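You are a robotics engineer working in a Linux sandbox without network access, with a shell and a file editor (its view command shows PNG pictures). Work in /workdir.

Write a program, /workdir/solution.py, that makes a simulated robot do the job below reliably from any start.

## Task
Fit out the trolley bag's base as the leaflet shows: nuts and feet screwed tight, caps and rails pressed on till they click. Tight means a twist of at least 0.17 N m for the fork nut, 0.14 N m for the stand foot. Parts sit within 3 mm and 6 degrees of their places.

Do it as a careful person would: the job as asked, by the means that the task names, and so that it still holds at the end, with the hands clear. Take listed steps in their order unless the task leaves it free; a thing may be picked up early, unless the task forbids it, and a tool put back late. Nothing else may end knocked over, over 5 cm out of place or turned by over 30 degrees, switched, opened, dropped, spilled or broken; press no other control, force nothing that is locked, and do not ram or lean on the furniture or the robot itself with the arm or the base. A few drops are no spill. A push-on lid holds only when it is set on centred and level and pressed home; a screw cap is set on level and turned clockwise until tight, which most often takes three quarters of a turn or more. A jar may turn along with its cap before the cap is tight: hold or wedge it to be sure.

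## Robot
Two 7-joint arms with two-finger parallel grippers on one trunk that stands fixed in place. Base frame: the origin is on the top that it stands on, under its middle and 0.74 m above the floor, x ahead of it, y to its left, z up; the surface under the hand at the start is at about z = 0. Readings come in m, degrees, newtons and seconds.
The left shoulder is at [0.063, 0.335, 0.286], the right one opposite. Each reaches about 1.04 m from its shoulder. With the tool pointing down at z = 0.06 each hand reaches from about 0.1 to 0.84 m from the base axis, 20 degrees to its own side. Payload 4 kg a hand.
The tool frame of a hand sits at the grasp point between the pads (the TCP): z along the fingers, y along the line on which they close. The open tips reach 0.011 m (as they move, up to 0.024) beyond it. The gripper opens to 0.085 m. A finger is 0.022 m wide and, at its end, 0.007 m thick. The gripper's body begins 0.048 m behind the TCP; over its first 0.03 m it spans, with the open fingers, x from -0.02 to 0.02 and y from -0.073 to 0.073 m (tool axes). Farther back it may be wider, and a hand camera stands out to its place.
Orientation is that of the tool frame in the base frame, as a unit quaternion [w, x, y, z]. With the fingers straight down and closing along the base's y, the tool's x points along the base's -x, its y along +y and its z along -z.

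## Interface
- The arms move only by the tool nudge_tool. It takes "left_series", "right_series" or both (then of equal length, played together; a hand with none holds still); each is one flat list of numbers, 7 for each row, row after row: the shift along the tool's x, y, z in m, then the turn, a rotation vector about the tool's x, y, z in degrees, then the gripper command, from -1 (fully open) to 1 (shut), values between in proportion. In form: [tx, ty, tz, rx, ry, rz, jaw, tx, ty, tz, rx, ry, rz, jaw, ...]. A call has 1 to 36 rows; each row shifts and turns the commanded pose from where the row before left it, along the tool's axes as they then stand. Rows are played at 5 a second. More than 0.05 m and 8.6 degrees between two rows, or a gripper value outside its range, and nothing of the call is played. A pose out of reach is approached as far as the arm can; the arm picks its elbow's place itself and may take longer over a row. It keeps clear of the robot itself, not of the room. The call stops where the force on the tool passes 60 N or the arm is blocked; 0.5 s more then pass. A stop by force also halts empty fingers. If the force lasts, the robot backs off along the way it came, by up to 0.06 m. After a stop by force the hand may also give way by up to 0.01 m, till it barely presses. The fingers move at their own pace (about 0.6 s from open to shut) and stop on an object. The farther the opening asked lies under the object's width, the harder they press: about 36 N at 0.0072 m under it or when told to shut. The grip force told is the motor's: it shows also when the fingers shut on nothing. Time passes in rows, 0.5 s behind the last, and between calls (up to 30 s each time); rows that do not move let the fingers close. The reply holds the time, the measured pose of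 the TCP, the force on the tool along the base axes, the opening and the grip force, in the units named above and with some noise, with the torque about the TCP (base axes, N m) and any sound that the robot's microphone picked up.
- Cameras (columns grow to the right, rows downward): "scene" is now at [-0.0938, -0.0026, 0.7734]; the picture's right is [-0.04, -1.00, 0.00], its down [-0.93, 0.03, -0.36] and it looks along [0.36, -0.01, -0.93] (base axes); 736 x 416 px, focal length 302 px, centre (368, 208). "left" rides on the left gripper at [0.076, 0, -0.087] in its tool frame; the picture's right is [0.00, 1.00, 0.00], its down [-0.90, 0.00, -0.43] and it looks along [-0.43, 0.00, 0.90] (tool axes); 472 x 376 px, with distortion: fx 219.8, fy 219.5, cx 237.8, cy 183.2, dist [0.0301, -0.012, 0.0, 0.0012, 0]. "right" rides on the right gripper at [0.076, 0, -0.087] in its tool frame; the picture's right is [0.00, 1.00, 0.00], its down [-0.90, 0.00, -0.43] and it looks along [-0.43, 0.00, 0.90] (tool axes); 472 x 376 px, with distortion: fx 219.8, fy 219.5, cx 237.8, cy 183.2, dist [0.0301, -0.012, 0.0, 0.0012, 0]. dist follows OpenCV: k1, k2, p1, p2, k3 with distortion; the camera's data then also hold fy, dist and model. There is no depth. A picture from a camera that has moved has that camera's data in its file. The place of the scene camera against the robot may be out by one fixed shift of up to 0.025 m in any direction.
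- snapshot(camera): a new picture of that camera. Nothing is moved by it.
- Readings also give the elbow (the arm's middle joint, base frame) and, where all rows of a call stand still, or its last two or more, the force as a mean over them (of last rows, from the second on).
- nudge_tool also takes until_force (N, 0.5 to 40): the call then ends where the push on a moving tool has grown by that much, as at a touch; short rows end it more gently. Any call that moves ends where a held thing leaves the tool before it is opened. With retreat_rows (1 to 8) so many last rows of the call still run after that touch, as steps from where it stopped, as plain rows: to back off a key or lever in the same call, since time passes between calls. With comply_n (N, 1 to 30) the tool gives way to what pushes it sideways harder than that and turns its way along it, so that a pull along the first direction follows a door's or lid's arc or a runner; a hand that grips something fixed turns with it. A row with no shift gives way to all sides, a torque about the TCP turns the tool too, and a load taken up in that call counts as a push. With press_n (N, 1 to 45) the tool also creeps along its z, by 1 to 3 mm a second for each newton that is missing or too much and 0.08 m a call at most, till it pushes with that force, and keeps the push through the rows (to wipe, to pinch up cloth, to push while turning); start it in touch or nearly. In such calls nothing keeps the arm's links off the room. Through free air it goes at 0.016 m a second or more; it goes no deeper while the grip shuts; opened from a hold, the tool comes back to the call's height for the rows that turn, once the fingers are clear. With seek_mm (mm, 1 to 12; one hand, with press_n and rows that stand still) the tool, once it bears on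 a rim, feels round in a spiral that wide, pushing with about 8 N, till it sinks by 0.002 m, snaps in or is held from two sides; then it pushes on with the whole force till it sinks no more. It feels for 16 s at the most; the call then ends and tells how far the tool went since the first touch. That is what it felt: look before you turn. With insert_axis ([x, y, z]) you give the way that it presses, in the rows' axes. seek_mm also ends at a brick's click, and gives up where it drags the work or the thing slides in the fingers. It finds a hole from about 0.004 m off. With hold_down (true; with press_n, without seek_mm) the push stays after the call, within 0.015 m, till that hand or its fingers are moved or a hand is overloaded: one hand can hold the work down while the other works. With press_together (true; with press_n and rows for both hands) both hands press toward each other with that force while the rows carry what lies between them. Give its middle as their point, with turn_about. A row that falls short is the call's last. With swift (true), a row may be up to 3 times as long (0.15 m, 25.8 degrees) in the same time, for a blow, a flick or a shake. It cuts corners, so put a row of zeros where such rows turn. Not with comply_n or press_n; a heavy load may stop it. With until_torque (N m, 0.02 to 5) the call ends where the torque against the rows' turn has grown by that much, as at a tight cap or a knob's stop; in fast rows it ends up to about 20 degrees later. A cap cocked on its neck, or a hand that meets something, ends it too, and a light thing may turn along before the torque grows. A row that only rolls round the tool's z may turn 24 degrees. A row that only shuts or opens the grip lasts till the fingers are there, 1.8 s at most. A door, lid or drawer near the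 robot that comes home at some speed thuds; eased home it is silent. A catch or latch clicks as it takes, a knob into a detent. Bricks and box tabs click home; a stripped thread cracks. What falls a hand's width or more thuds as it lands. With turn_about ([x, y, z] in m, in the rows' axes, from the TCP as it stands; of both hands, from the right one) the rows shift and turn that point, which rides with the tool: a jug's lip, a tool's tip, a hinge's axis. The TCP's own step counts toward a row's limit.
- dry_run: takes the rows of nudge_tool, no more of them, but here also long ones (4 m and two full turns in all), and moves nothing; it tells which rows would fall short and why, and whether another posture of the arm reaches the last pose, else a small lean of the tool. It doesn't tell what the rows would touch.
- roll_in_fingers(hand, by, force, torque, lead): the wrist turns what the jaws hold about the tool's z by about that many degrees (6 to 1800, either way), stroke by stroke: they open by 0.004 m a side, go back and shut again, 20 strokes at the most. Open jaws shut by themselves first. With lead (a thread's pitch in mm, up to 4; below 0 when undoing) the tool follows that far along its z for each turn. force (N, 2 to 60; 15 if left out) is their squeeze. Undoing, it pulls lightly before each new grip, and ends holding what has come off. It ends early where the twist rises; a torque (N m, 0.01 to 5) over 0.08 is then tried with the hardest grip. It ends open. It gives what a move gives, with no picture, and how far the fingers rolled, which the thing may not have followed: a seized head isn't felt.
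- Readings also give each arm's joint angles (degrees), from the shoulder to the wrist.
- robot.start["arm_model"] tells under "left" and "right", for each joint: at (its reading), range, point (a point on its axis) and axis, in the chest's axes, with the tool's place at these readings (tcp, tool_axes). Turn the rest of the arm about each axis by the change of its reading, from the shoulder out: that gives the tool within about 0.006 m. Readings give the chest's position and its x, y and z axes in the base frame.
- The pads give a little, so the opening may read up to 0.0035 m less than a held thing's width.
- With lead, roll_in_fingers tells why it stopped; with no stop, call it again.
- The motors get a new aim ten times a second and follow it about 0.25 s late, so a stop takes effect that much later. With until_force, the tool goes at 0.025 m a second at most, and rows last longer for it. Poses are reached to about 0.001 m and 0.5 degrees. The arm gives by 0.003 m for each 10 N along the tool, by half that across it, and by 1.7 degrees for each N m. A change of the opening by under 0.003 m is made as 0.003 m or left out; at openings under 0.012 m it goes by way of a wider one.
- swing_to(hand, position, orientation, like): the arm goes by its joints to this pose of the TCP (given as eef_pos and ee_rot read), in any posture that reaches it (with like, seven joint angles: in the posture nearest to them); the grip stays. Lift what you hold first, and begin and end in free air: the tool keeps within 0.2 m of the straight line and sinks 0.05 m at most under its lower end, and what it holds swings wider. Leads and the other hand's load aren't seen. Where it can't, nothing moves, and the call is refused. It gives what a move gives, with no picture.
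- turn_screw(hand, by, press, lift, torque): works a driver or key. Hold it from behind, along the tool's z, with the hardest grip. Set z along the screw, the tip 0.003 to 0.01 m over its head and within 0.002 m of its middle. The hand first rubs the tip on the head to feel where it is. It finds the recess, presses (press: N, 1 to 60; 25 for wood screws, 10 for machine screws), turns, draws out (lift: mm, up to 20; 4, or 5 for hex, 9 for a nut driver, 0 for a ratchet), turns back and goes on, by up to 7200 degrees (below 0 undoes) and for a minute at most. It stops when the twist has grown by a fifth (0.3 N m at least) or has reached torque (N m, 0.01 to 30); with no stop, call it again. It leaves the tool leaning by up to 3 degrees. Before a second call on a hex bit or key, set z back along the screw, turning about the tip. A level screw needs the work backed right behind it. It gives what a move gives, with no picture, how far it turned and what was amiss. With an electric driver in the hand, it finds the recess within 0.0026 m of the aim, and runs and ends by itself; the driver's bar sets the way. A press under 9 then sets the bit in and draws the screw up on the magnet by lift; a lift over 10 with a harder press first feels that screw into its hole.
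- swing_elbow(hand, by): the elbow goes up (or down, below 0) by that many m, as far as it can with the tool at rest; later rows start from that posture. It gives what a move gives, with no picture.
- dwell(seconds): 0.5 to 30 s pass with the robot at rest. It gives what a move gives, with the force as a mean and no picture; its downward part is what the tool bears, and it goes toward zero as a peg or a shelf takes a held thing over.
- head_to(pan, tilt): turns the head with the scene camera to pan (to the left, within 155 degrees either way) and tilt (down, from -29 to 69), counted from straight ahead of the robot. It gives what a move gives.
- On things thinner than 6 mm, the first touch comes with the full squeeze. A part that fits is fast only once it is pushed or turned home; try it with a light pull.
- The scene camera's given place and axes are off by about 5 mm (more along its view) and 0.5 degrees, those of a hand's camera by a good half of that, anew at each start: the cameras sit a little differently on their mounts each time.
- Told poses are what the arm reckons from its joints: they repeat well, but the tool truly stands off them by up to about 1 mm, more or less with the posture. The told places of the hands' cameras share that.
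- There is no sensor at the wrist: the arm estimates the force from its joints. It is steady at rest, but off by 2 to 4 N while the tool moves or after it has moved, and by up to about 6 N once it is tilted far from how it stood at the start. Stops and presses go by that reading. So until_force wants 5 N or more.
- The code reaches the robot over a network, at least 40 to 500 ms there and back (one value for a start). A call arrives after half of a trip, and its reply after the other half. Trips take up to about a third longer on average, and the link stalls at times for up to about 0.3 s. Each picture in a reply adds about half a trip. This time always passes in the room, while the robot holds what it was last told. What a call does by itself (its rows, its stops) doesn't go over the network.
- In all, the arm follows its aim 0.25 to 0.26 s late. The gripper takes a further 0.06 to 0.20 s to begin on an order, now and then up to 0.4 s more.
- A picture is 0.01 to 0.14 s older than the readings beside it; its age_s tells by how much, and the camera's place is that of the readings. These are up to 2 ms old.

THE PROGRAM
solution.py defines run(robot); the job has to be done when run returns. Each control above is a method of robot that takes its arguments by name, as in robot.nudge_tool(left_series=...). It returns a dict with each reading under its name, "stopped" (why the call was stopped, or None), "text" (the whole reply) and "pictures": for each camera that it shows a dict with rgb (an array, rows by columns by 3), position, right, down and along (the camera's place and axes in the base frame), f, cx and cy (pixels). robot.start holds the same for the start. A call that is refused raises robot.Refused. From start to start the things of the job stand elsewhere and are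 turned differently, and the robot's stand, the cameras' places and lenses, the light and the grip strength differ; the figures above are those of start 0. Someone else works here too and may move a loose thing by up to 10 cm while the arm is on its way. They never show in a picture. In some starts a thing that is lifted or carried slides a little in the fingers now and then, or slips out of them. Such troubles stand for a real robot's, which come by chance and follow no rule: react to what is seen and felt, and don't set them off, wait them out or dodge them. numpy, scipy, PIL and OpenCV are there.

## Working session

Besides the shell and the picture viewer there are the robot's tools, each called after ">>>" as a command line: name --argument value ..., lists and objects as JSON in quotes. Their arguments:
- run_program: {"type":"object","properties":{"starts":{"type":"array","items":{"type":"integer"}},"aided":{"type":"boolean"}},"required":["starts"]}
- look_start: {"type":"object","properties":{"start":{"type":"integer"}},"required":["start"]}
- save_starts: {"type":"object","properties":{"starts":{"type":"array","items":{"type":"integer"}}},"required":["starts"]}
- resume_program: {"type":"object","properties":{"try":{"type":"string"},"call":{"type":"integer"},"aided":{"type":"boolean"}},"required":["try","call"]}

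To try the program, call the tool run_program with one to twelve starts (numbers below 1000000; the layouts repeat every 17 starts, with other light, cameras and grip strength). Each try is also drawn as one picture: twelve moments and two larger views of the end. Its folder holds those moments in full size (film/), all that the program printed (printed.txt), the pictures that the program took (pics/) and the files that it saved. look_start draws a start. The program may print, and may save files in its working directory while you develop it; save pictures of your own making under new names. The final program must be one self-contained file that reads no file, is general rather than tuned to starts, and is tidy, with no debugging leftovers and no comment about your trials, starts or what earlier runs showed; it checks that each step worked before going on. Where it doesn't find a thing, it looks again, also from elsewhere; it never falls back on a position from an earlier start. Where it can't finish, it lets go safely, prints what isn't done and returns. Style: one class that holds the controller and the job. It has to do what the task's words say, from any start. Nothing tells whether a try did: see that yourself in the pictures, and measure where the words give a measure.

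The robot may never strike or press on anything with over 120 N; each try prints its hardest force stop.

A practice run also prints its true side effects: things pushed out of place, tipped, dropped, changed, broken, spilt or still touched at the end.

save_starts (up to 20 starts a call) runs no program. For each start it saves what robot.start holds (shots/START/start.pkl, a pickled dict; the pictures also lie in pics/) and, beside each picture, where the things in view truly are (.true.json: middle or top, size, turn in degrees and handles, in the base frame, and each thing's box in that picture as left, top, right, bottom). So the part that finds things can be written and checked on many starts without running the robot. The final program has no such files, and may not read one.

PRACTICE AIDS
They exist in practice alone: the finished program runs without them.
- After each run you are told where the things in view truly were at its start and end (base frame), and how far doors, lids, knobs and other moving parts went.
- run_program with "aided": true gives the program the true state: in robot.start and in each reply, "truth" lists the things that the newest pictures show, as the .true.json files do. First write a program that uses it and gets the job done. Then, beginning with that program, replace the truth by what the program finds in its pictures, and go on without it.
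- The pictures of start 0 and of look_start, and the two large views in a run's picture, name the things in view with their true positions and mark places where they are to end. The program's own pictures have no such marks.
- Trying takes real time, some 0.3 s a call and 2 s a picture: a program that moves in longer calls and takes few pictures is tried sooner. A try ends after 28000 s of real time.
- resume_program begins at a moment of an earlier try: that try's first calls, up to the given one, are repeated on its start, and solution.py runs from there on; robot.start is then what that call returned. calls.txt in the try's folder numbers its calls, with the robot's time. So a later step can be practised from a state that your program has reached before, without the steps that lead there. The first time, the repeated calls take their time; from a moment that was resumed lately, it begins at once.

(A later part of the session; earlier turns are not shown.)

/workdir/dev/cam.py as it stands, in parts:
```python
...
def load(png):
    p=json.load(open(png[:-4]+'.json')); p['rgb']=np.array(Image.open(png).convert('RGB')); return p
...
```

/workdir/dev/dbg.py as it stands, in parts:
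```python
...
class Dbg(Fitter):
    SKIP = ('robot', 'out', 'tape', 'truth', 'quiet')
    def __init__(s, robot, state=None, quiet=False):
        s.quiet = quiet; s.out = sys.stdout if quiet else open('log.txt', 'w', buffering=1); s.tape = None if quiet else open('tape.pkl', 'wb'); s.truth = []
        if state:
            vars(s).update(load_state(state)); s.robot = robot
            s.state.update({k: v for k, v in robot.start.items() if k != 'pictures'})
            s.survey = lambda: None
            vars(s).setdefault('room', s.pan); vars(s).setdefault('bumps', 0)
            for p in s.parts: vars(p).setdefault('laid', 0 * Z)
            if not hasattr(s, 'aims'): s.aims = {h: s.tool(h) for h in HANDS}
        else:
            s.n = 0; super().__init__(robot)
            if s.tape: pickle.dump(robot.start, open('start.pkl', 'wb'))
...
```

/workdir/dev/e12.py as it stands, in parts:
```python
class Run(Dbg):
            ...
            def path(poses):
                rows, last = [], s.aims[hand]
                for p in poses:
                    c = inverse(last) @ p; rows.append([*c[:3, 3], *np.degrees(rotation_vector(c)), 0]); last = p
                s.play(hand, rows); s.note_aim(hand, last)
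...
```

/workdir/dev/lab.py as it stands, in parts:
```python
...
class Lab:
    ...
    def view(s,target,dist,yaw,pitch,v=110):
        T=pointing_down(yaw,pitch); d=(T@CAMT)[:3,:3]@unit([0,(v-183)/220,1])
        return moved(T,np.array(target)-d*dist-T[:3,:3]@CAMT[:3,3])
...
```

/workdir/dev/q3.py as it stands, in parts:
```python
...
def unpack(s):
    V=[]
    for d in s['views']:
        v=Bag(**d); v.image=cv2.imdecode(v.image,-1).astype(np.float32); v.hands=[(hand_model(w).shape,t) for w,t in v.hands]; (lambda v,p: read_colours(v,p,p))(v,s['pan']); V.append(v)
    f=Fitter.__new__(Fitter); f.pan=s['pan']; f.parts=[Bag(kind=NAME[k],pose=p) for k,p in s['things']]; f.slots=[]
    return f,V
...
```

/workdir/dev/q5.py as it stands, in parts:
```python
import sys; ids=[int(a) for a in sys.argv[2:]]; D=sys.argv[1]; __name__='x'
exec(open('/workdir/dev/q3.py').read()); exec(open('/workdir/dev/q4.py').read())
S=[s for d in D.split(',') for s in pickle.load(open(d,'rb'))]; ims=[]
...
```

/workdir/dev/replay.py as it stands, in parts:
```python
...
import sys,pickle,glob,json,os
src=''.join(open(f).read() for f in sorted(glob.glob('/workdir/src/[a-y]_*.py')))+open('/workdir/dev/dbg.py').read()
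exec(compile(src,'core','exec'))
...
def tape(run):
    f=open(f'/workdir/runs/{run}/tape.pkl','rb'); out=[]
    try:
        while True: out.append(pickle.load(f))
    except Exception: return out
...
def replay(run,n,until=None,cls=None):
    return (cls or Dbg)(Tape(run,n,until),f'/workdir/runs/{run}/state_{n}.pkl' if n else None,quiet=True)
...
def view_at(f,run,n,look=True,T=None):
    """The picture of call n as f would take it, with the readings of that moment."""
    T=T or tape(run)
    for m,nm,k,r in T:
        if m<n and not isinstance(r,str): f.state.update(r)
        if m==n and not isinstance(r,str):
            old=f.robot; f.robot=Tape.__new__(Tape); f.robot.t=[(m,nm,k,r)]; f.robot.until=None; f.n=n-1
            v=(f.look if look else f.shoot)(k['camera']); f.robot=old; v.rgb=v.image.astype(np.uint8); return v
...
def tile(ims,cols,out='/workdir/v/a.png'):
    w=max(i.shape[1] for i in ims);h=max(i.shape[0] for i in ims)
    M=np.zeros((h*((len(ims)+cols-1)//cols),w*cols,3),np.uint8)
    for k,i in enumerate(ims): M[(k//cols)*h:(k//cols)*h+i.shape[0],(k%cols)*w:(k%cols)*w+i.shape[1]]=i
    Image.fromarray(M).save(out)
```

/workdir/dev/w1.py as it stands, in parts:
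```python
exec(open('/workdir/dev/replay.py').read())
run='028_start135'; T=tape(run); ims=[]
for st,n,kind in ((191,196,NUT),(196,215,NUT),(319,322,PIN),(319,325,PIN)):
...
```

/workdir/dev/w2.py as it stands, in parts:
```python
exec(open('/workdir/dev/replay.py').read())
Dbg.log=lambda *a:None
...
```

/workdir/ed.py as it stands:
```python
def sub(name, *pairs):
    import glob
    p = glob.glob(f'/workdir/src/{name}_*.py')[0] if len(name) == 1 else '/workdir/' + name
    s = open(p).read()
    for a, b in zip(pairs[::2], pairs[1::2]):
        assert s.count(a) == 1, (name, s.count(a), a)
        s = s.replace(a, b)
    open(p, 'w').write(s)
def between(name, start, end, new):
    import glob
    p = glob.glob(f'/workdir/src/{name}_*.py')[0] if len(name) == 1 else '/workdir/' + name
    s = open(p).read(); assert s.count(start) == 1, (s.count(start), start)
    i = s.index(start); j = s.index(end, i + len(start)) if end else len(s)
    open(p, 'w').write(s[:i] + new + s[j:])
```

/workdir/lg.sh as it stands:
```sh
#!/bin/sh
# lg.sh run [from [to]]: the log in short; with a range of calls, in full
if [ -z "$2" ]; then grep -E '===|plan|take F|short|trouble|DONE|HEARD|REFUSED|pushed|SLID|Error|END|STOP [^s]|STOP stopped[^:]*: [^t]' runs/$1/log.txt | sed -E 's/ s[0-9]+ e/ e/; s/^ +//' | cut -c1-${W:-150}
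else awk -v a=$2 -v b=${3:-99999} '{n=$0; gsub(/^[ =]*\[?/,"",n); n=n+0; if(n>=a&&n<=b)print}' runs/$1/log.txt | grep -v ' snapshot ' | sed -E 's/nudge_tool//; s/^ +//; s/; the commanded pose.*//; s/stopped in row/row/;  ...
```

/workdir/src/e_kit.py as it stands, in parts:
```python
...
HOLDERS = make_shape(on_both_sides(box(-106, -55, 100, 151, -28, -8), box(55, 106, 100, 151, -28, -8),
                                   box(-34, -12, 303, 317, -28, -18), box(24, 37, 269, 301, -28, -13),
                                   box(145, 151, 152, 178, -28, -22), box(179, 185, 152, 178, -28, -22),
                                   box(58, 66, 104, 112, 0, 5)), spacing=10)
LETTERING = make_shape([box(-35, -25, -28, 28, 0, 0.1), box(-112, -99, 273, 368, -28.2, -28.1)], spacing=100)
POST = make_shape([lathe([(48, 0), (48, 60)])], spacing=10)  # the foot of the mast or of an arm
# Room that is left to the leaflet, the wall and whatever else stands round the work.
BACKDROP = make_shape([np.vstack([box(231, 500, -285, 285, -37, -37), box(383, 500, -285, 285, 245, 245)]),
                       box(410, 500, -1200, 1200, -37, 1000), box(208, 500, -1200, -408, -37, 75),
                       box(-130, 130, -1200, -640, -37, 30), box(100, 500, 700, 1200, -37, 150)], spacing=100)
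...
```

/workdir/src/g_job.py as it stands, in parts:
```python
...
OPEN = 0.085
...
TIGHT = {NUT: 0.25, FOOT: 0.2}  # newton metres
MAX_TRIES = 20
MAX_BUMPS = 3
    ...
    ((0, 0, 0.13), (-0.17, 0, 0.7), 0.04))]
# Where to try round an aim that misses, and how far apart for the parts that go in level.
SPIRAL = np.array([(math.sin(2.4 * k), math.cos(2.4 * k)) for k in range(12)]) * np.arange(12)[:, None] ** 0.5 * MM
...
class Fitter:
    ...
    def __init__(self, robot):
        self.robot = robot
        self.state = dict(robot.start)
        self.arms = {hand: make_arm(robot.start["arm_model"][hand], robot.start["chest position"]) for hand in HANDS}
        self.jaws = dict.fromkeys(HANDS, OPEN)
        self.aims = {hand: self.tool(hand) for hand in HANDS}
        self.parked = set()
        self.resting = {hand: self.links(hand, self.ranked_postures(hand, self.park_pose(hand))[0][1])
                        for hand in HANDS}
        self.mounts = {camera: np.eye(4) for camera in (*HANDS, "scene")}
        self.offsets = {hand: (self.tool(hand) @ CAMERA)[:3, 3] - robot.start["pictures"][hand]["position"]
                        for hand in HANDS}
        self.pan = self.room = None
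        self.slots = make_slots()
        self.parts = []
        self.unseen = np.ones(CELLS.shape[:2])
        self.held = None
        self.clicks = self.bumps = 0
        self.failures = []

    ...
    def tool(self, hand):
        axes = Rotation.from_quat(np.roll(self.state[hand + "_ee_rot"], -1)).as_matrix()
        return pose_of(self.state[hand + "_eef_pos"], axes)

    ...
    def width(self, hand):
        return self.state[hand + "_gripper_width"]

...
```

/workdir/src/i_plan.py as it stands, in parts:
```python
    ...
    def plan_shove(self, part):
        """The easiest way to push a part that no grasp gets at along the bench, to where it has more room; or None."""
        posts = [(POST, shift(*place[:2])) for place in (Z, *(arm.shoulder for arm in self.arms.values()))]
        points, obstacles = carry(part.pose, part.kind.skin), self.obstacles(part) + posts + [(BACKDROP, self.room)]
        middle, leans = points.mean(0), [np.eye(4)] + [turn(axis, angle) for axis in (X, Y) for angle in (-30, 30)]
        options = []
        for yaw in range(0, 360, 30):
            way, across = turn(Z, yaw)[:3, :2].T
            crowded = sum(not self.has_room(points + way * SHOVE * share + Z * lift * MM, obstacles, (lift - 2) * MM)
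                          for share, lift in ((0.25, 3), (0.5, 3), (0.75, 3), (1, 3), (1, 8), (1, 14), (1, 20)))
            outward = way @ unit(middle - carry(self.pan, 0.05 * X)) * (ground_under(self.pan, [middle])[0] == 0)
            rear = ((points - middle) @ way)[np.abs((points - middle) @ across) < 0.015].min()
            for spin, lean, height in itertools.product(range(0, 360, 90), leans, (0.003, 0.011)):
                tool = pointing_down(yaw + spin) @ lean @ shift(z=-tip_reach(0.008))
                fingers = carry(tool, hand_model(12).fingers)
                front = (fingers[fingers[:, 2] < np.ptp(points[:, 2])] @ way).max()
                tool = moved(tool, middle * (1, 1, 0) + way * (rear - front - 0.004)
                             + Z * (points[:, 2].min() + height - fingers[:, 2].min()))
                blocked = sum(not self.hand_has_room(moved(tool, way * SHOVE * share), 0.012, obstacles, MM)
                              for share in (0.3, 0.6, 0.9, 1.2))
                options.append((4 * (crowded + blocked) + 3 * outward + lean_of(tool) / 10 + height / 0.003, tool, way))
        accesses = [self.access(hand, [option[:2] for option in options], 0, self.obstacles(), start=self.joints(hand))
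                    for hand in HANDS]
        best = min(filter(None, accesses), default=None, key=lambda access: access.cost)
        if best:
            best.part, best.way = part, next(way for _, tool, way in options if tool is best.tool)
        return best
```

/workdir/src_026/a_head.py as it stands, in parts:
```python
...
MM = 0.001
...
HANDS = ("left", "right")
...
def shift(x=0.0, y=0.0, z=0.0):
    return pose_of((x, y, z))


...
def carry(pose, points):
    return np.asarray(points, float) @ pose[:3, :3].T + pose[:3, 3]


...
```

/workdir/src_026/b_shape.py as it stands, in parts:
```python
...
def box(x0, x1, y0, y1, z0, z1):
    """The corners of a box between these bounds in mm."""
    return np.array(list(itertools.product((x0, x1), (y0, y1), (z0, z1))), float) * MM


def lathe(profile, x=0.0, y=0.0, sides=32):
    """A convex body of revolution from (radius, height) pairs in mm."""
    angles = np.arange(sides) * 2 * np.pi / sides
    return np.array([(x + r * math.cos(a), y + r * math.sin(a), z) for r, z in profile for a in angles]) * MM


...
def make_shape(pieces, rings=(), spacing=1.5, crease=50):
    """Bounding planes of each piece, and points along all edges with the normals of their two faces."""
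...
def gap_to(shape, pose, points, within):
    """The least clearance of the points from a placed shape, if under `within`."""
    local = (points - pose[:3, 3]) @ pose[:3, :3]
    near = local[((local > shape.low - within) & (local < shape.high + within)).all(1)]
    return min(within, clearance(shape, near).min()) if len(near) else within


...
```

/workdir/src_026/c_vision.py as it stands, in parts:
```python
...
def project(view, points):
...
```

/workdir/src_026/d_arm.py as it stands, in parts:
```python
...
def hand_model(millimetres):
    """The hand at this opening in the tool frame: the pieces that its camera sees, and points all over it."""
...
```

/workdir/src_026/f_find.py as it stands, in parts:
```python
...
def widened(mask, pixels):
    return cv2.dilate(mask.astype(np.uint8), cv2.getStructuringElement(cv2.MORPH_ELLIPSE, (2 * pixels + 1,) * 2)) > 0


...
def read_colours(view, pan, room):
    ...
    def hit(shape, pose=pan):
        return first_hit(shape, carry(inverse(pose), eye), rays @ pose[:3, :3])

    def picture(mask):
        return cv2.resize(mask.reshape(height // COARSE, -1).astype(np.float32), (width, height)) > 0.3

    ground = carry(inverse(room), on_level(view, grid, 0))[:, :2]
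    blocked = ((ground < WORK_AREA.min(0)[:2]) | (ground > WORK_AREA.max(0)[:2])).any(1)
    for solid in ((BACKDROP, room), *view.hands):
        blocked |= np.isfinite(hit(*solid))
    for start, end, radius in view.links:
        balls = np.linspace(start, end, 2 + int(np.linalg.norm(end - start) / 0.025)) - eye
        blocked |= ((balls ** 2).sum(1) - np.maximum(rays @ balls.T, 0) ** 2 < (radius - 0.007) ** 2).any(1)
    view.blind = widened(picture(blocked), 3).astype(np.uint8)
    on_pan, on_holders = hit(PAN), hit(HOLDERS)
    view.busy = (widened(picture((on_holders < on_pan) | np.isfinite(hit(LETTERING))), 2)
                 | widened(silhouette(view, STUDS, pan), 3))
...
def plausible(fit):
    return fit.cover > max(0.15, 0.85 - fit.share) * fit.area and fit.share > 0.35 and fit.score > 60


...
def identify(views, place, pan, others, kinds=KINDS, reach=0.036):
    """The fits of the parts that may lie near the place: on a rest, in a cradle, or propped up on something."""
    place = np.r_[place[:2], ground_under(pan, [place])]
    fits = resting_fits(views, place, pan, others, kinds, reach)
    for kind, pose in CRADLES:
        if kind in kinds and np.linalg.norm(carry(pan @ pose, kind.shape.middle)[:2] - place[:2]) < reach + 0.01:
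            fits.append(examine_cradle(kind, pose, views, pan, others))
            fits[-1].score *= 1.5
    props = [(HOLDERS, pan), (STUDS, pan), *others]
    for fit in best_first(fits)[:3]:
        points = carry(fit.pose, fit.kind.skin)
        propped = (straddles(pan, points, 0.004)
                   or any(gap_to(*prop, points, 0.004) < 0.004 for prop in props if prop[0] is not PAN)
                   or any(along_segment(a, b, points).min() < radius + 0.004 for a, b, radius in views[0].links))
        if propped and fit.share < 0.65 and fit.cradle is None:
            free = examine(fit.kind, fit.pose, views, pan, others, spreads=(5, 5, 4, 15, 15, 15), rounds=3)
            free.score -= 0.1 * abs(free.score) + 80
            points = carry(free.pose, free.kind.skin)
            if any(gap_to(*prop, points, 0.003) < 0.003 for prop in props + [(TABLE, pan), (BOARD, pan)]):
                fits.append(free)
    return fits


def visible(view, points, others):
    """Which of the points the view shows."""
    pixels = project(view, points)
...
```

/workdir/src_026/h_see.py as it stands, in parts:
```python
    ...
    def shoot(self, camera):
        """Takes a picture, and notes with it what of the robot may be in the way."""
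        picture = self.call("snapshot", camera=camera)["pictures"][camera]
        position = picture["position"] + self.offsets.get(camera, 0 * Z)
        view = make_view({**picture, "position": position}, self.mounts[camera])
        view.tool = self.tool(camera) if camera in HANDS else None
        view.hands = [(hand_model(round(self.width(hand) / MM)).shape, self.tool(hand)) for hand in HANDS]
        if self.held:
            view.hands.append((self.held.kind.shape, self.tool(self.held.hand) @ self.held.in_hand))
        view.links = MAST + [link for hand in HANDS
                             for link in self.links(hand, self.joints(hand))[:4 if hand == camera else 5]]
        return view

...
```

```bash
cd /workdir && export OMP_NUM_THREADS=1 OPENBLAS_NUM_THREADS=1 && cat > dev/w3.py <<'EOF'
exec(open('/workdir/dev/replay.py').read())
run='028_start135'; T=tape(run); ims=[]
f=replay(run,196)
for n,p in ((210,(18,-309,12)),(202,(9,327,15))):
    v=view_at(f,run,n,T=T); im=v.rgb.copy()
    b=v.blind>0; e=widened(b,1)&~b; im[e]=(0,255,255)
    q=project(v,np.array([p])*MM)[0]; cv2.circle(im,tuple(q.round().astype(int)),22,(255,0,255),1)
    ims.append(cv2.resize(im,None,fx=1.6,fy=1.6,interpolation=cv2.INTER_CUBIC))
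print([a.shoulder for a in f.arms.values()])
tile(ims,2)
EOF
python3 dev/w3.py
```

```text
210 t0 snapshot {'camera': 'right'}
202 t0 snapshot {'camera': 'right'}
[array([0.06, 0.33, 0.29]), array([ 0.06, -0.33,  0.29])]
```

View /workdir/v/a.png

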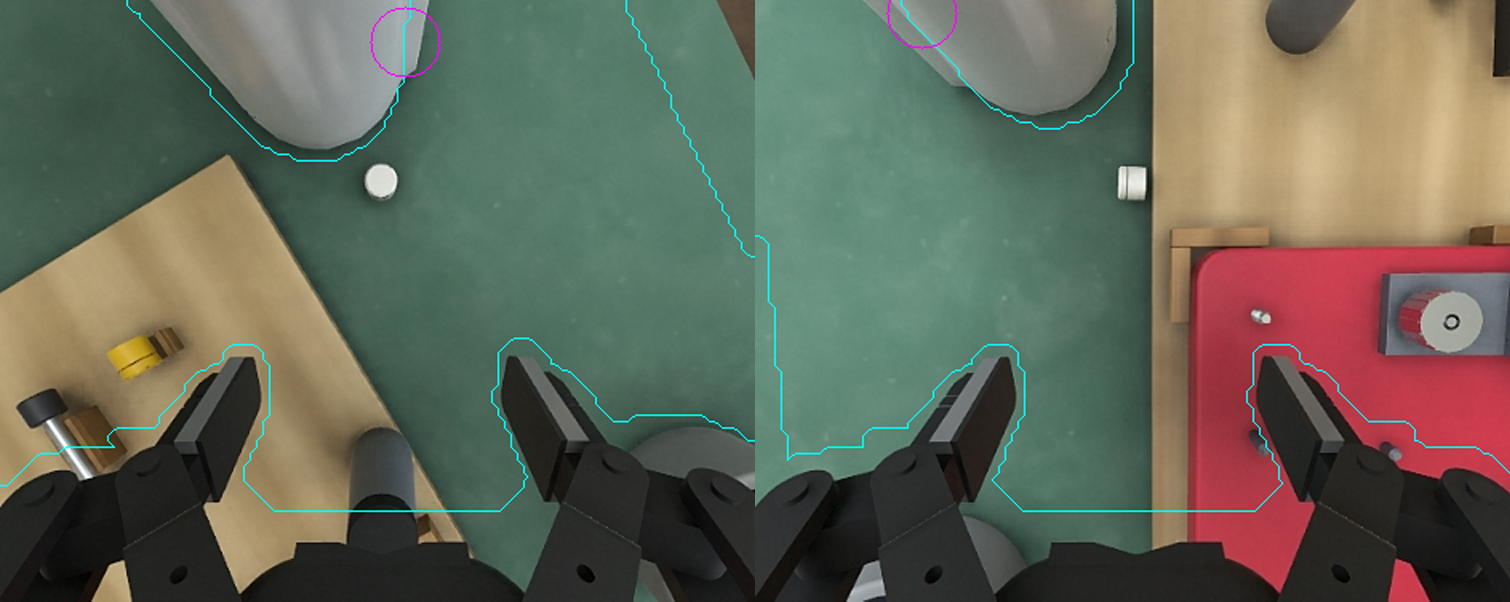

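```bash
cd /workdir && export OMP_NUM_THREADS=1 OPENBLAS_NUM_THREADS=1 && cat > dev/w4.py <<'EOF'
import glob, json, numpy as np, cv2, itertools
C=[]
for f in glob.glob('runs/02[4568]_start*/pics/*.json'):
    if 'scene' in f: continue
    c=json.load(open(f)); P=np.array(c['position']); R=np.array([c['right'],c['down'],c['along']])
    for s in (1,-1):
        p=np.array([0.02,s*0.335,0.07]); l=R@(p-P)
        if l[2]<0.05: continue
        u,v=l[:2]/l[2]*c['f']+(c['cx'],c['cy'])
        if 40<u<432 and 30<v<210 and P[0]<0.12: C.append((P[0],f,s,c))
C.sort(key=lambda e:e[0]); print(len(C)); T=[]
for x,f,s,c in C[::max(1,len(C)//6)][:6]:
    im=cv2.imread(f[:-5]+'.png'); P=np.array(c['position']); R=np.array([c['right'],c['down'],c['along']])
    def pr(p):
        l=R@(np.array(p)-P); q=l[:2]/l[2]; r=q@q; return tuple(np.round(q*(1+.03*r-.012*r*r)*c['f']+(c['cx'],c['cy'])).astype(int))
    B=list(itertools.product((0.063-0.06,0.063),(s*.335-.03,s*.335+.03),(0.03,0.13)))
    for a,b in itertools.combinations(B,2):
        if sum(i!=j for i,j in zip(a,b))==1: cv2.line(im,pr(a),pr(b),(255,0,255),1)
    print(f,s,P.round(2)); T.append(im)
while len(T)%3: T.append(0*T[0])
cv2.imwrite('v/a.png',np.vstack([np.hstack(T[i:i+3]) for i in range(0,len(T),3)]))
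EOF
python3 dev/w4.py
```

```text
19
runs/028_start135/pics/262_left.json 1 [-0.13  0.33  0.16]
runs/024_start63/pics/135_left.json 1 [-0.01  0.57  0.22]
runs/028_start118/pics/165_right.json -1 [-0.01 -0.4   0.23]
runs/028_start118/pics/144_left.json -1 [ 0.03 -0.18  0.15]
runs/028_start135/pics/178_left.json -1 [ 0.03 -0.14  0.23]
runs/028_start118/pics/189_right.json -1 [ 0.09 -0.59  0.2 ]
```

View /workdir/v/a.png

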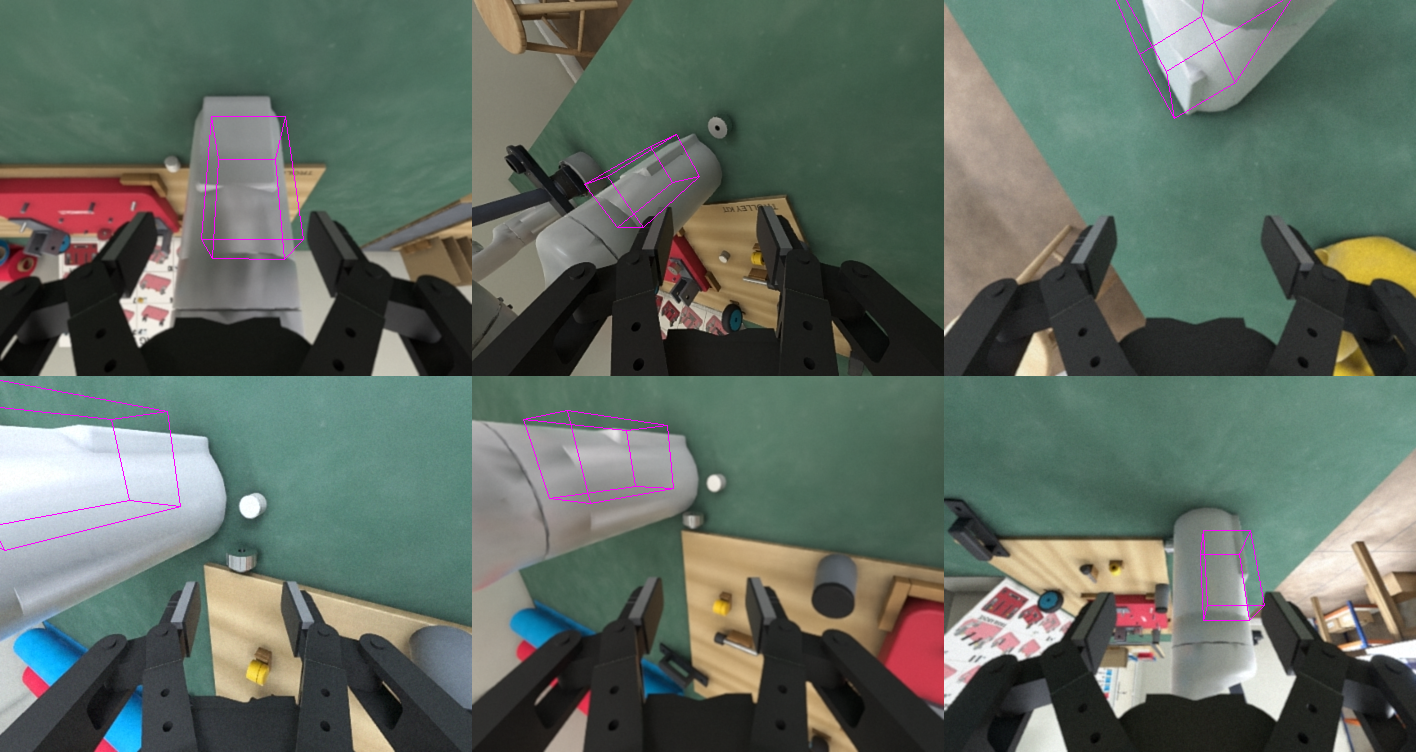

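```bash
cd /workdir && grep -n "\.hands" src/*.py && cat > /tmp/e2.py <<'EOF'
import sys; sys.path.insert(0, '/workdir')
from ed import *
sub('e', '''POST = make_shape([lathe([(48, 0), (48, 60)])], spacing=10)  # the foot of the mast or of an arm
''', '')
sub('g', '''# Where to try round an aim''', '''POST = make_shape([lathe([(46, 0), (46, 90)]), box(-52, 0, -32, 32, 0, 90)], spacing=10)  # the foot of an arm or the mast
# Where to try round an aim''',
'MAX_TRIES = 20', 'MAX_TRIES = 30',
'''        self.jaws = dict.fromkeys(HANDS, OPEN)
''', '''        self.posts = [(POST, shift(*place[:2])) for place in (Z, *(arm.shoulder for arm in self.arms.values()))]
        self.jaws = dict.fromkeys(HANDS, OPEN)
''')
sub('i', '''        posts = [(POST, shift(*place[:2])) for place in (Z, *(arm.shoulder for arm in self.arms.values()))]
        points, obstacles = carry(part.pose, part.kind.skin), self.obstacles(part) + posts + [(BACKDROP, self.room)]
''', '''        points, obstacles = carry(part.pose, part.kind.skin), [*self.obstacles(part), *self.posts, (BACKDROP, self.room)]
''')
sub('h', '''        view.hands = [(hand_model(round(self.width(hand) / MM)).shape, self.tool(hand)) for hand in HANDS]
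''', '''        view.solids = self.posts + [(hand_model(round(self.width(hand) / MM)).shape, self.tool(hand)) for hand in HANDS]
''', 'view.hands.append(', 'view.solids.append(')
sub('f', '*view.hands)', '*view.solids)',
'''    return fit.cover > max(0.15, 0.85 - fit.share) * fit.area and fit.share > 0.35 and fit.score > 60
''', '''    least = 0.05 if fit.kind.colours == "shiny" else 0.15
    return fit.cover > max(least, 0.85 - fit.share) * fit.area and fit.share > 0.35 and fit.score > 60
''',
'''                fits.append(free)
    return fits
''', '''                fits.append(free)
    for fit in fits:
        if fit.cradle is None and gap_to(HOLDERS, pan, carry(fit.pose, fit.kind.skin), MM) < -2 * MM:
            fit.score -= 0.4 * abs(fit.score)
    return fits
''')
sub('dev/dbg.py', "vars(s).setdefault('room', s.pan);", "vars(s).setdefault('posts', [(POST, shift(*p[:2])) for p in (Z, *(a.shoulder for a in s.arms.values()))]); vars(s).setdefault('room', s.pan);",
"SKIP = ('robot',", "SKIP = ('posts', 'robot',")
sub('dev/q3.py', "v.hands=[(hand_model(w).shape,t) for w,t in v.hands]", "v.solids=[(hand_model(w).shape,t) for w,t in v.hands]")
EOF
python3 /tmp/e2.py && export OMP_NUM_THREADS=1 OPENBLAS_NUM_THREADS=1 && python3 dev/w3.py && awk 'length>120{print FILENAME": "FNR" "length}' src/*.py
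```

```text
src/f_find.py:83:    for solid in ((BACKDROP, room), *view.hands):
src/h_see.py:9:        view.hands = [(hand_model(round(self.width(hand) / MM)).shape, self.tool(hand)) for hand in HANDS]
src/h_see.py:11:            view.hands.append((self.held.kind.shape, self.tool(self.held.hand) @ self.held.in_hand))
210 t0 snapshot {'camera': 'right'}
202 t0 snapshot {'camera': 'right'}
[array([0.06, 0.33, 0.29]), array([ 0.06, -0.33,  0.29])]
src/g_job.py: 18 122
src/i_plan.py: 151 121
src/j_fit.py: 365 121
```

View /workdir/v/a.png

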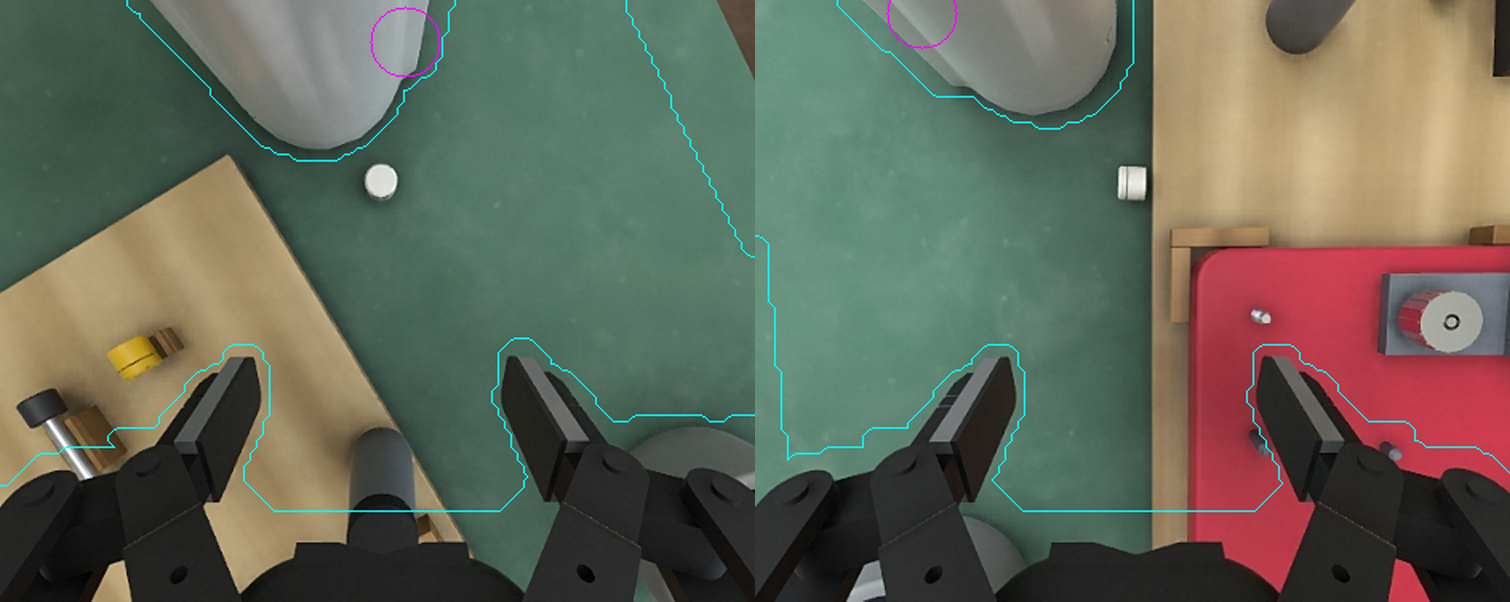

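```bash
cd /workdir && W=170 ./lg.sh 028_start118 109 275 | grep -vE "^\[[0-9]+\]   (pan|held share)" | cut -c1-170
```

```text
[109]   standoff [0.83 0.85 0.84 0.35 0.44 0.48 0.48 0.47] 79.4013
[109] confirm 0.0002 True
[109] DONE fork nut L true-est [ 0.3 -0.1  0. ] yaw-107.0 tilt0
=== [109] t451 cpu35 fork nut R try 1
[109] plan left fork nut[ 107 -265   12]z0.00 s635 e0.65 g1.6 cost42.9 lean30 w25 open31 rest [-0. -0. -1.]
110 t454   l[248.  179.1 148.2] l1 y96 w41.2 F[1 1 1]
111 t455   l[247.9 178.9 148. ] l1 y96 w50.4 F[1 1 1]
112 t460 swing_to  l[ 106.9 -182.4  159.4] l30 y89 w50.4 F[1 0 2] dq82 off1
114 t462   l[ 106.5 -225.4  158.9] l30 y89 w50.4 F[0 0 1]
115 t464   l[ 105.1 -226.4   80.5] l30 y89 w50.4 F[ 0 -1  0]
[116]   - axle cap[ 216 -240   26]z-0.00 s276 e0.78 g1.5
[116]   - stand foot[ 139 -123   41]z1.00 s3095 e0.82 g1.5
[116]   - fork nut[ 108 -263   12]z-0.00 s330 e0.61 g1.6
[116]   - handle cap[  62 -256    7]z1.00 s487 e0.77 g1.6
[116]   + axle cap[ 216 -239   26]z0.00 s814 e0.73 g1.1 true-est [ 0.9 -1.2 -0. ] yaw0.0 tilt90
[116]   + stand foot[ 139 -123   41]z1.00 s3114 e0.83 g1.0 true-est [ 1.2 -0.2 -0.5] yaw-169.0 tilt0
[116]   + fork nut[ 109 -263   12]z0.66 s721 e0.53 g0.9 true-est [-1.  -0.6  0.4] yaw89.0 tilt90
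[116]   + handle cap[  63 -255    7]z1.00 s1227 e0.68 g0.8 true-est [ 51.2 501.4   1. ] yaw79.0 tilt86
[116]   + axle pin[  11 -363   32]z1.00 s644 e0.47 g1.2 true-est [260.  146.1  -4.6] yaw0.0 tilt90
[116] again left fork nut[ 109 -263   12]z0.66 s721 e0.53 g0.9 cost25.1 lean32 w25 open33 rest [-0. -0. -1.]
117 t470   l[ 101.5 -221.6   80.1] l32 y96 w33.2 F[0 0 0]
118 t473  {'until_force': 6} l[ 105.7 -250.7   33.5] l32 y96 w33.2 F[0 0 1]
119 t475   l[ 105.6 -250.7   33.7] l32 y96 w0.0 F[1 0 1] STOP row 1: the held thing left the tool
120 t476   l[ 105.6 -250.6   33.5] l32 y96 w32.8 F[ 2 -1  0]
121 t478   l[ 101.6 -221.5   80.7] l32 y96 w32.8 F[ 1 -1  1]
[121] take False
=== [121] t478 cpu40 fork nut R try 2
[121] plan left fork nut[ 109 -263   12]z0.66 s721 e0.53 ginf cost23.6 lean32 w25 open33 rest [-0. -0. -1.]
122 t486   l[ 101.1 -220.9  157.9] l32 y96 w32.8 F[2 0 2]
123 t488   l[ 101.3 -221.   157.5] l32 y96 w50.0 F[2 0 2]
124 t494 swing_to  l[  96.5 -179.1  160.6] l32 y-84 w50.0 F[1 0 2] dq112 off5
[125]   - fork nut[ 109 -263   12]z0.66 s721 e0.53 ginf
[125] again None
[125] take False
=== [125] t494 cpu47 fork nut R try 3
127 t497   l[  96.6 -179.1  160.5] l32 y-84 w84.8 F[1 0 2]
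128 t503 swing_to  l[295.5 314.8 138.6] l0 y30 w84.8 F[ 0 -1  0] dq106 off3
[129]   - axle pin[270 359  27]z-0.00 s658 e0.68 g1.5
[129]   - axle cap[216 382  26]z-0.00 s955 e0.80 g1.5
[129]   - stand foot[200 327  39]z1.00 s4159 e0.90 g1.5
[129]   + axle pin[270 358  27]z-0.00 s1047 e0.64 g0.9 true-est [ 0.  -0.4  0.2] yaw-180.0 tilt90
[129]   + axle cap[215 381  26]z0.00 s465 e0.69 g0.9 true-est [ 1.9 -1.2  0. ] yaw180.0 tilt90
[129]   + stand foot[200 328  41]z1.00 s3032 e0.77 g0.9 true-est [-0.3 -0.9 -0.7] yaw93.0 tilt0
130 t509 swing_to  l[ 219.4 -217.1  138.3] l0 y-90 w84.8 F[0 0 0] dq67 off0
[131]   - axle pin[ 271 -218   27]z0.00 s192 e0.55 g1.5
[131]   + axle pin[ 270 -217   27]z-0.00 s911 e0.62 g0.9 true-est [0.6 0.1 0.2] yaw0.0 tilt90
132 t517 swing_to  l[269.9 580.4 329.9] l0 y30 w84.8 F[0 0 3] dq118 off6
133 t524 swing_to  r[ -32.4 -438.4  139.4] l20 y-30 w85.3 F[ 1 -2  0] dq131 off5
134 t525   r[ -31.7 -437.3  119.2] l20 y-30 w85.3 F[ 0 -2  2]
136 t527   r[ -32.5 -437.3  139.3] l20 y-30 w85.3 F[ 0 -2  0]
137 t528   r[ -31.7 -438.3  188.9] l20 y-30 w85.3 F[2 0 0]
138 t530   r[ -32.6 -437.1  259.4] l20 y-30 w85.3 F[ 1 -1  2]
139 t540 swing_to  r[ 420.  -299.9  299.5] l0 y-90 w85.3 F[-1 -1  1] dq170 off1
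140 t544 swing_to  r[244.2 314.1 138.3] l0 y-30 w85.3 F[ 0 -2  1] dq70 off1
143 t552 swing_to  r[ 244.3 -173.1  138.9] l0 y-150 w85.3 F[1 1 1] dq95 off3
145 t556 swing_to  r[ 470.2 -335.5  181.2] l0 y-180 w85.3 F[ 0 -1  3] dq43 off1
148 t561   r[ 469.5 -335.3  186.6] l0 y-180 w85.3 F[-1  0  1]
149 t563   r[ 469.5 -335.1  256.4] l0 y-180 w85.3 F[ 0 -1  1]
150 t571 swing_to  r[431.6 219.2 181.2] l0 y-60 w85.3 F[0 0 0] dq59 off1
[151] plan None
[151] trouble no fork nut is to be found
=== [151] t571 cpu60 fork nut R try 4
153 t578 swing_to  r[ 410.4 -295.7  181.5] l0 y180 w85.3 F[ 0 -3  1] dq77 off1
[154]   + grab handle[ 391 -334   23]z0.99 s2556 e0.61 g1.2 true-est [-0.2 -0.4 -0.2] yaw-97.0 tilt6
155 t582 swing_to  r[ 469.9 -395.5  181. ] l0 y-180 w85.3 F[2 0 2] dq17 off1
158 t590 swing_to  r[  90.5 -481.7  175.5] l35 y-180 w85.3 F[-1 -2 -1] dq80 off4
[159]   - skid rail[308 344  17]z1.00 s2998 e0.69 g1.0
[159]   + fork nut[ 112 -295   12]z0.00 s153 e0.58 g1.6 true-est [ 1.9 -1.8 -0.5] yaw-81.0 tilt90
[159] plan right fork nut[ 112 -295   12]z0.00 s153 e0.58 g1.6 cost30.5 lean45 w16 open22 rest [1. 0. 0.]
160 t595   r[  89.8 -481.9  175.6] l35 y-180 w50.4 F[ 0 -2 -1]
161 t604 swing_to  r[ 173.1 -342.8  146.5] l45 y92 w50.4 F[ 2 -3 -1] dq151 off2
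163 t606   r[ 170.2 -291.8  147. ] l45 y93 w50.4 F[ 2 -2 -2]
164 t608   r[ 170.4 -292.9   70.8] l45 y93 w50.4 F[ 1  0 -2]
[165]   - fork nut[ 114 -296   13]z-0.00 s341 e0.69 g1.6
[165]   + fork nut[ 114 -297   13]z0.00 s586 e0.63 g0.9 true-est [-0.1  0.  -0.7] yaw-81.0 tilt90
[165] again right fork nut[ 114 -297   13]z0.00 s586 e0.63 g0.9 cost26.5 lean53 w25 open37 rest [1. 0. 0.]
166 t611   r[ 174.8 -287.9   61. ] l53 y98 w37.2 F[ 2  0 -2]
167 t614  {'until_force': 6} r[ 130.7 -294.8   26.8] l53 y98 w37.2 F[ 2  0 -1]
168 t616   r[ 130.8 -296.6   27.4] l53 y99 w23.1 F[ 3 -6 -2]
169 t617   r[ 131.2 -293.9   33.2] l52 y99 w23.1 F[ 4 -2 -3] H[-0.2 -0.5  0.7]t90
170 t618   r[ 174.2 -288.1   66.6] l53 y99 w23.1 F[ 0 -1 -2] H[-0.6 -0.3  0.9]t90
171 t620   r[ 173.8 -287.8  152.6] l52 y98 w23.1 F[ 0  0 -2] H[-0.1 -0.6  1.4]t90
[171] take True
172 t622   r[ 173.9 -288.2  181.9] l52 y99 w23.1 F[ 1 -1 -3] H[-0.3 -0.1  1.6]t90
173 t626 swing_to  r[237.3  71.1 182. ] l52 y90 w23.1 F[ 0 -1 -2] dq65 off4 H[-1.  0.  1.]t90
174 t627   r[237.4  71.3 151.6] l52 y90 w23.1 F[ 2 -2 -2] H[-0.6 -0.2  0.9]t90
[175]   held [ 0.6 -0.  -0.4] [-0.   -0.09  0.  ] true-est [-0.3 -0.2 -1.7] yaw-90.0 tilt90
176 t629   r[237.4  71.3 151.9] l52 y90 w23.1 F[ 2 -1 -2] H[-1.4 -0.2  1.5]t90
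177 t630   r[237.7  71.4 103.4] l52 y90 w23.1 F[ 2 -1 -2] H[-0.8 -0.3  1.4]t90
178 t633  {'until_force': 6} r[237.3  70.7  64. ] l53 y90 w23.1 F[ 2 -1  1] H[-0.8  0.4  0.8]t90
179 t635   r[237.3  70.7  64. ] l52 y90 w41.2 F[ 2 -1 -3]
180 t637   r[281.7  71.3  96.3] l52 y90 w41.2 F[ 2  0 -2]
=== [180] t637 cpu68 fork nut R try 5
[180] plan right fork nut[218  71  50]z-0.00 s0 e1.00 ginf cost11.2 lean53 w25 open41 rest [-0. -0. -1.]
181 t640   r[281.4  71.  147.2] l52 y90 w41.2 F[ 1 -1 -2]
182 t641   r[281.5  71.1 147. ] l52 y90 w50.0 F[ 1 -1 -2]
183 t643 swing_to  r[284.6 115.4 145.6] l53 y85 w50.0 F[ 3 -2  0] dq6 off5
[184]   + skid rail[308 346  18]z1.00 s1515 e0.82 g1.5 true-est [-0.2 -1.   0.4] yaw-177.0 tilt0
185 t645   r[280.3  65.  145.6] l52 y85 w50.0 F[ 1 -1 -1]
186 t647   r[280.4  65.4  96. ] l53 y85 w50.0 F[ 2 -1 -1]
[187]   - fork nut[218  71  50]z-0.00 s0 e1.00 ginf
[187]   + fork nut[215  71  49]z-0.00 s754 e0.72 g0.9 true-est [ 4.6 -0.1 -0.1] yaw-90.0 tilt90
[187] again right fork nut[215  71  49]z-0.00 s754 e0.72 g0.9 cost13.0 lean53 w25 open41 rest [-0. -0. -1.]
188 t650   r[277.8  71.3  95.6] l52 y90 w41.2 F[ 2  0 -2]
189 t654  {'until_force': 6} r[234.2  71.6  61.6] l52 y90 w41.2 F[ 1 -1 -1]
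190 t655   r[234.6  71.5  61.9] l52 y90 w23.1 F[ 2 -1 -2]
191 t657   r[234.1  71.1 150.1] l52 y90 w23.1 F[ 0 -1 -3] H[-2.4 -0.1 -2.7]t90
[191] take True
192 t658   r[233.2  70.9 180.3] l52 y90 w23.1 F[ 3  0 -3] H[-2.5  0.1 -2.5]t90
193 t666 swing_to  r[413.4 153.6 181.4] l37 y30 w23.1 F[ 0 -2  1] dq88 off3 H[-2.7 -0.1 -2.3]t179
194 t668   r[413.5 153.8 152.1] l37 y30 w23.1 F[ 0 -3  2] H[-3.  -0.4 -2.5]t179
[195]   held [ 0.3 -0.   0.4] [-0.   -0.09  0.  ] true-est [ 0.2 -1.   3.3] yaw-171.0 tilt179
196 t670   r[413.7 153.4 152.5] l37 y30 w23.1 F[ 0 -2  1] H[-2.7 -0.3 -2.8]t179
197 t672   r[414.1 152.5  75.2] l37 y30 w23.1 F[ 1 -1  3] H[-3.1  0.1 -2.8]t179
198 t674  {'until_force': 6} r[414.2 152.8  34.8] l37 y30 w23.1 F[ 1 -1  3] H[-3.5 -0.1 -3. ]t179
199 t676   r[414.  152.6  33.7] l37 y30 w41.2 F[ 0 -1  2]
200 t678   r[396.6 181.3  77.5] l37 y30 w41.2 F[ 0 -2  3]
=== [200] t678 cpu72 fork nut R try 6
[200] plan right fork nut[421 142  17]z1.00 s0 e1.00 ginf cost1.2 lean0 w25 open41 rest None
201 t679   r[396.7 181.4 148.7] l37 y30 w41.2 F[ 0 -1  2]
202 t681   r[396.8 181.1 149.2] l37 y30 w50.4 F[-1 -2  2]
203 t684 swing_to  r[445.4 185.2 146.3] l0 y60 w50.4 F[ 1 -1  1] dq42 off2
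205 t686   r[420.4 141.5 146.4] l0 y60 w50.4 F[-3 -3  1]
206 t688   r[421.  141.9  91.3] l0 y60 w50.0 F[1 1 1]
[207]   - fork nut[420 143  17]z1.00 s750 e0.77 ginf
[207]   + fork nut[420 142  16]z1.00 s1790 e0.77 g0.8 true-est [ 0.9 -1.3  1.5] yaw-172.0 tilt180
[207] again right fork nut[420 142  16]z1.00 s1790 e0.77 g0.8 cost2.2 lean0 w25 open41 rest None
208 t690   r[419.9 142.1  90.7] l0 y59 w41.2 F[ 0 -1  1]
209 t694  {'until_force': 6} r[419.7 142.3  34.9] l0 y59 w41.2 F[-1 -2  0]
210 t695   r[419.7 142.2  35.3] l0 y59 w24.8 F[ 0 -2  0]
211 t697   r[419.3 142.  153. ] l0 y59 w24.8 F[ 0  0 -2] H[-1.9  0.1 -2. ]t180
[211] take True
212 t699   r[419.8 142.1 183. ] l0 y59 w24.8 F[ 0 -4  0] H[-1.6 -0.3 -2. ]t180
213 t702 swing_to  r[281.8  -1.2 182.8] l0 y45 w24.8 F[1 0 1] dq44 off3 H[-1.3  0.3 -1.2]t180
214 t703   r[282.2  -1.1 152.4] l0 y45 w24.8 F[ 2 -2  2] H[-1.1 -0.  -1.6]t180
[215]   SLID [ 0.  -0.2 -4.7] [-179.99    0.     -0.34] true-est [ 0.9 -0.7 -2.1] yaw174.0 tilt180
[215] trouble the fork nut lies askew between the fingers
216 t706   r[282.1  -1.4 179.2] l0 y45 w24.8 F[-2 -1  1] H[-1.7 -0.3  2.9]t180
217 t707 swing_to  r[219.2  72.2 179. ] l0 y60 w24.8 F[-1 -4  0] dq13 off0 H[-2.2 -0.   2.7]t180
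218 t709   r[220.   71.7 149. ] l0 y60 w24.8 F[-1 -2  0] H[-1.3  0.   2.7]t180
[219]   held [0.  0.  0.8] [-0.   -0.32 -0.  ] true-est [ 1.2 -0.6 -1.9] yaw-171.0 tilt180
220 t710   r[219.9  71.8 148.7] l0 y60 w24.8 F[ 0 -2  0] H[-1.5  0.   1.6]t180
221 t712   r[219.6  71.2 100.9] l0 y60 w24.8 F[ 0 -1  1] H[-1.9 -0.2  1.8]t180
222 t715  {'until_force': 6} r[219.7  71.2  63.3] l0 y60 w24.8 F[ 0 -2  2] H[-1.3  0.7  2.2]t180 STOP row 9: touch
223 t716   r[219.8  71.2  63.2] l0 y60 w40.7 F[ 0 -2  2]
224 t718   r[220.3  71.8 117.8] l0 y60 w40.7 F[ 0 -2  1]
225 t719   r[220.4  71.9 118.2] l0 y60 w48.7 F[ 0 -2  1]
226 t721   r[220.6  71.2 173. ] l0 y60 w48.7 F[ 0 -2  2]
=== [226] t721 cpu74 fork nut R try 7
[226] plan right fork nut[220  71  45]z-1.00 s0 e1.00 ginf cost11.6 lean30 w25 open41 rest [1. 0. 0.]
227 t725   r[220.6  71.  172.2] l0 y60 w48.7 F[ 0 -2  1]
228 t728 swing_to  r[209.9 134.4 148.2] l30 y60 w48.7 F[-1  0  2] dq32 off2
[229]   - grab handle[ 391 -333   22]z0.99 s1814 e0.57 g1.2
[229]   + wheel[ 394 -293   37]z-0.00 s79 e0.72 g2.8 true-est [ 11.5 198.9   0.3] yaw-8.0 tilt90
230 t730   r[185.2  90.4 147.8] l30 y60 w48.7 F[-1 -3  3]
231 t732   r[185.   90.9 111.3] l30 y60 w48.7 F[-1  0  3]
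[232]   - fork nut[220  71  46]z-1.00 s993 e0.78 ginf
[232]   + fork nut[220  71  46]z-1.00 s1935 e0.76 g0.9 true-est [ 0.6  0.1 -0.6] yaw-171.0 tilt180
[232] again right fork nut[220  71  46]z-1.00 s1935 e0.76 g0.9 cost12.8 lean31 w25 open41 rest [1. 0. 0.]
233 t736   r[185.9  93.  111.2] l31 y57 w40.7 F[-1 -2  3]
234 t739  {'until_force': 6} r[210.4  77.   63.4] l31 y57 w40.7 F[-2 -1  3]
235 t740   r[210.1  77.3  63.8] l31 y57 w24.8 F[-2 -1  4]
236 t742   r[209.6  77.5 151.9] l31 y57 w24.8 F[-2 -2  2] H[-0.4 -0.5  0.6]t180
[236] take True
237 t744   r[209.4  77.3 181.8] l31 y57 w24.8 F[2 1 1] H[-1.2  0.3  1. ]t180
238 t751 swing_to  r[287.7  71.9 185.1] l45 y90 w24.8 F[ 1  0 -2] dq96 off4 H[-0.7  0.1  0.3]t104
239 t752   r[287.9  71.7 154.6] l45 y90 w24.8 F[ 2 -2  0] H[-0.2  0.3  0.1]t104
[240]   SLID [ 2.  0. -2.] [ 0.   0.1 -0. ] true-est [ 0.1  0.3 -3. ] yaw-105.0 tilt104
241 t754   r[287.5  71.8 152.5] l45 y90 w24.8 F[ 0 -2  0] H[-3.1  0.2  2.4]t104
242 t756   r[287.9  71.4 108.2] l45 y90 w24.8 F[ 0  0 -2] H[-2.6 -0.4  2.5]t104
243 t759  {'until_force': 6} r[287.3  71.4  68.2] l45 y90 w24.8 F[ 2 -1  1] H[-2.3 -0.4  2.8]t104 STOP row 9: touch
244 t760   r[287.3  71.3  68.1] l45 y90 w40.7 F[ 2 -1  0]
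245 t762   r[326.4  71.4 107. ] l45 y90 w40.7 F[ 1 -1  0]
=== [245] t762 cpu79 fork nut R try 8
[246]   - wheel[ 394 -293   37]z-0.00 s79 e0.72 g2.8
[246]   + stand foot[ 389 -318   23]z0.20 s174 e0.70 g3.3 true-est [-249.5  195.9   17.1] yaw-169.0 tilt0
247 t765   r[326.7  72.2 149. ] l45 y90 w40.7 F[ 2 -2 -2]
248 t767   r[326.5  72.2 148.3] l45 y90 w85.3 F[ 2 -2 -2]
249 t769 swing_to  r[513.3 121.5 181.5] l0 y90 w85.3 F[ 1 -2  1] dq26 off2
251 t773 swing_to  r[347.2  83.  218.5] l0 y120 w85.3 F[-1  0  0] dq34 off1
[252]   - fork nut[270  77  49]z0.00 s115 e0.65 ginf
[252]   + fork nut[274  77  50]z-0.00 s745 e0.89 g1.2 true-est [ 0.7 -0.3 -0.6] yaw-93.0 tilt90
[252] plan right fork nut[274  77  50]z-0.00 s745 e0.89 g1.2 cost13.3 lean38 w25 open41 rest [-0. -0. -1.]
253 t780   r[347.4  82.8 218.2] l0 y120 w50.4 F[0 0 0]
254 t787 swing_to  r[226.9 130.6 146.7] l37 y87 w50.4 F[ 0 -2  2] dq101 off1
256 t789   r[223.9  80.3 147.7] l37 y87 w50.4 F[-1 -2  2]
257 t790   r[224.6  79.8 111.9] l37 y86 w50.4 F[-1 -1  3]
[258] again right fork nut[274  77  49]z-0.01 s1010 e0.77 g1.2 cost13.1 lean38 w25 open41 rest [-0. -0. -1.]
259 t794   r[224.3  80.1 108.5] l38 y87 w41.2 F[-2 -1  1]
260 t798  {'until_force': 6} r[258.8  78.   65.7] l38 y87 w41.2 F[-2 -1  2]
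261 t799   r[258.9  77.8  65.5] l38 y87 w23.1 F[-1 -2  2]
262 t801   r[258.1  77.8 154.5] l38 y87 w23.1 F[ 0 -2  1] H[-0.8  0.1  0.5]t90
[262] take True
263 t802   r[259.3  77.5 183.9] l38 y87 w23.1 F[ 0 -3 -1] H[-0.4 -0.6  0.7]t90
264 t809 swing_to  r[314.9  64.3 181.1] l45 y60 w23.1 F[ 1 -1 -3] dq89 off0 H[-0.   0.2  0.4]t6
265 t810   r[314.1  64.6 150.4] l45 y60 w23.1 F[ 0  0 -2] H[-0.1 -0.1  0.6]t7
[266]   SLID [ 0.3 -0.1 -0.1] [-0.    3.92 -0.  ] true-est [-0.2  0.1 -0.9] yaw-52.0 tilt7
267 t812   r[314.3  64.4 149.5] l45 y60 w23.1 F[ 0  0 -2] H[-0.3  0.1  1. ]t7
268 t813   r[314.1  64.9 103.3] l45 y60 w23.1 F[ 1 -1 -2] H[-0.5 -0.2  0.6]t7
269 t816  {'until_force': 6} r[314.2  64.9  63.2] l45 y60 w23.1 F[ 1 -2 -1] H[-0.9  0.2 -0. ]t7 STOP row 9: touch
270 t818   r[314.1  64.9  63.1] l45 y60 w41.2 F[ 1 -2 -2]
271 t820   r[348.1  45.1 102.3] l45 y60 w41.2 F[ 1  0 -2]
=== [271] t820 cpu89 fork nut R try 9
[271] plan right fork nut[301  72  45]z1.00 s0 e1.00 ginf cost1.0 lean0 w25 open41 rest None
272 t821   r[347.6  44.5 149.2] l45 y60 w41.2 F[ 1  0 -3]
273 t822   r[347.6  44.8 148.9] l45 y60 w50.0 F[ 0  0 -3]
274 t825 swing_to  r[326.3  29.3 145.9] l0 y120 w50.0 F[-1 -1  0] dq39 off1
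```

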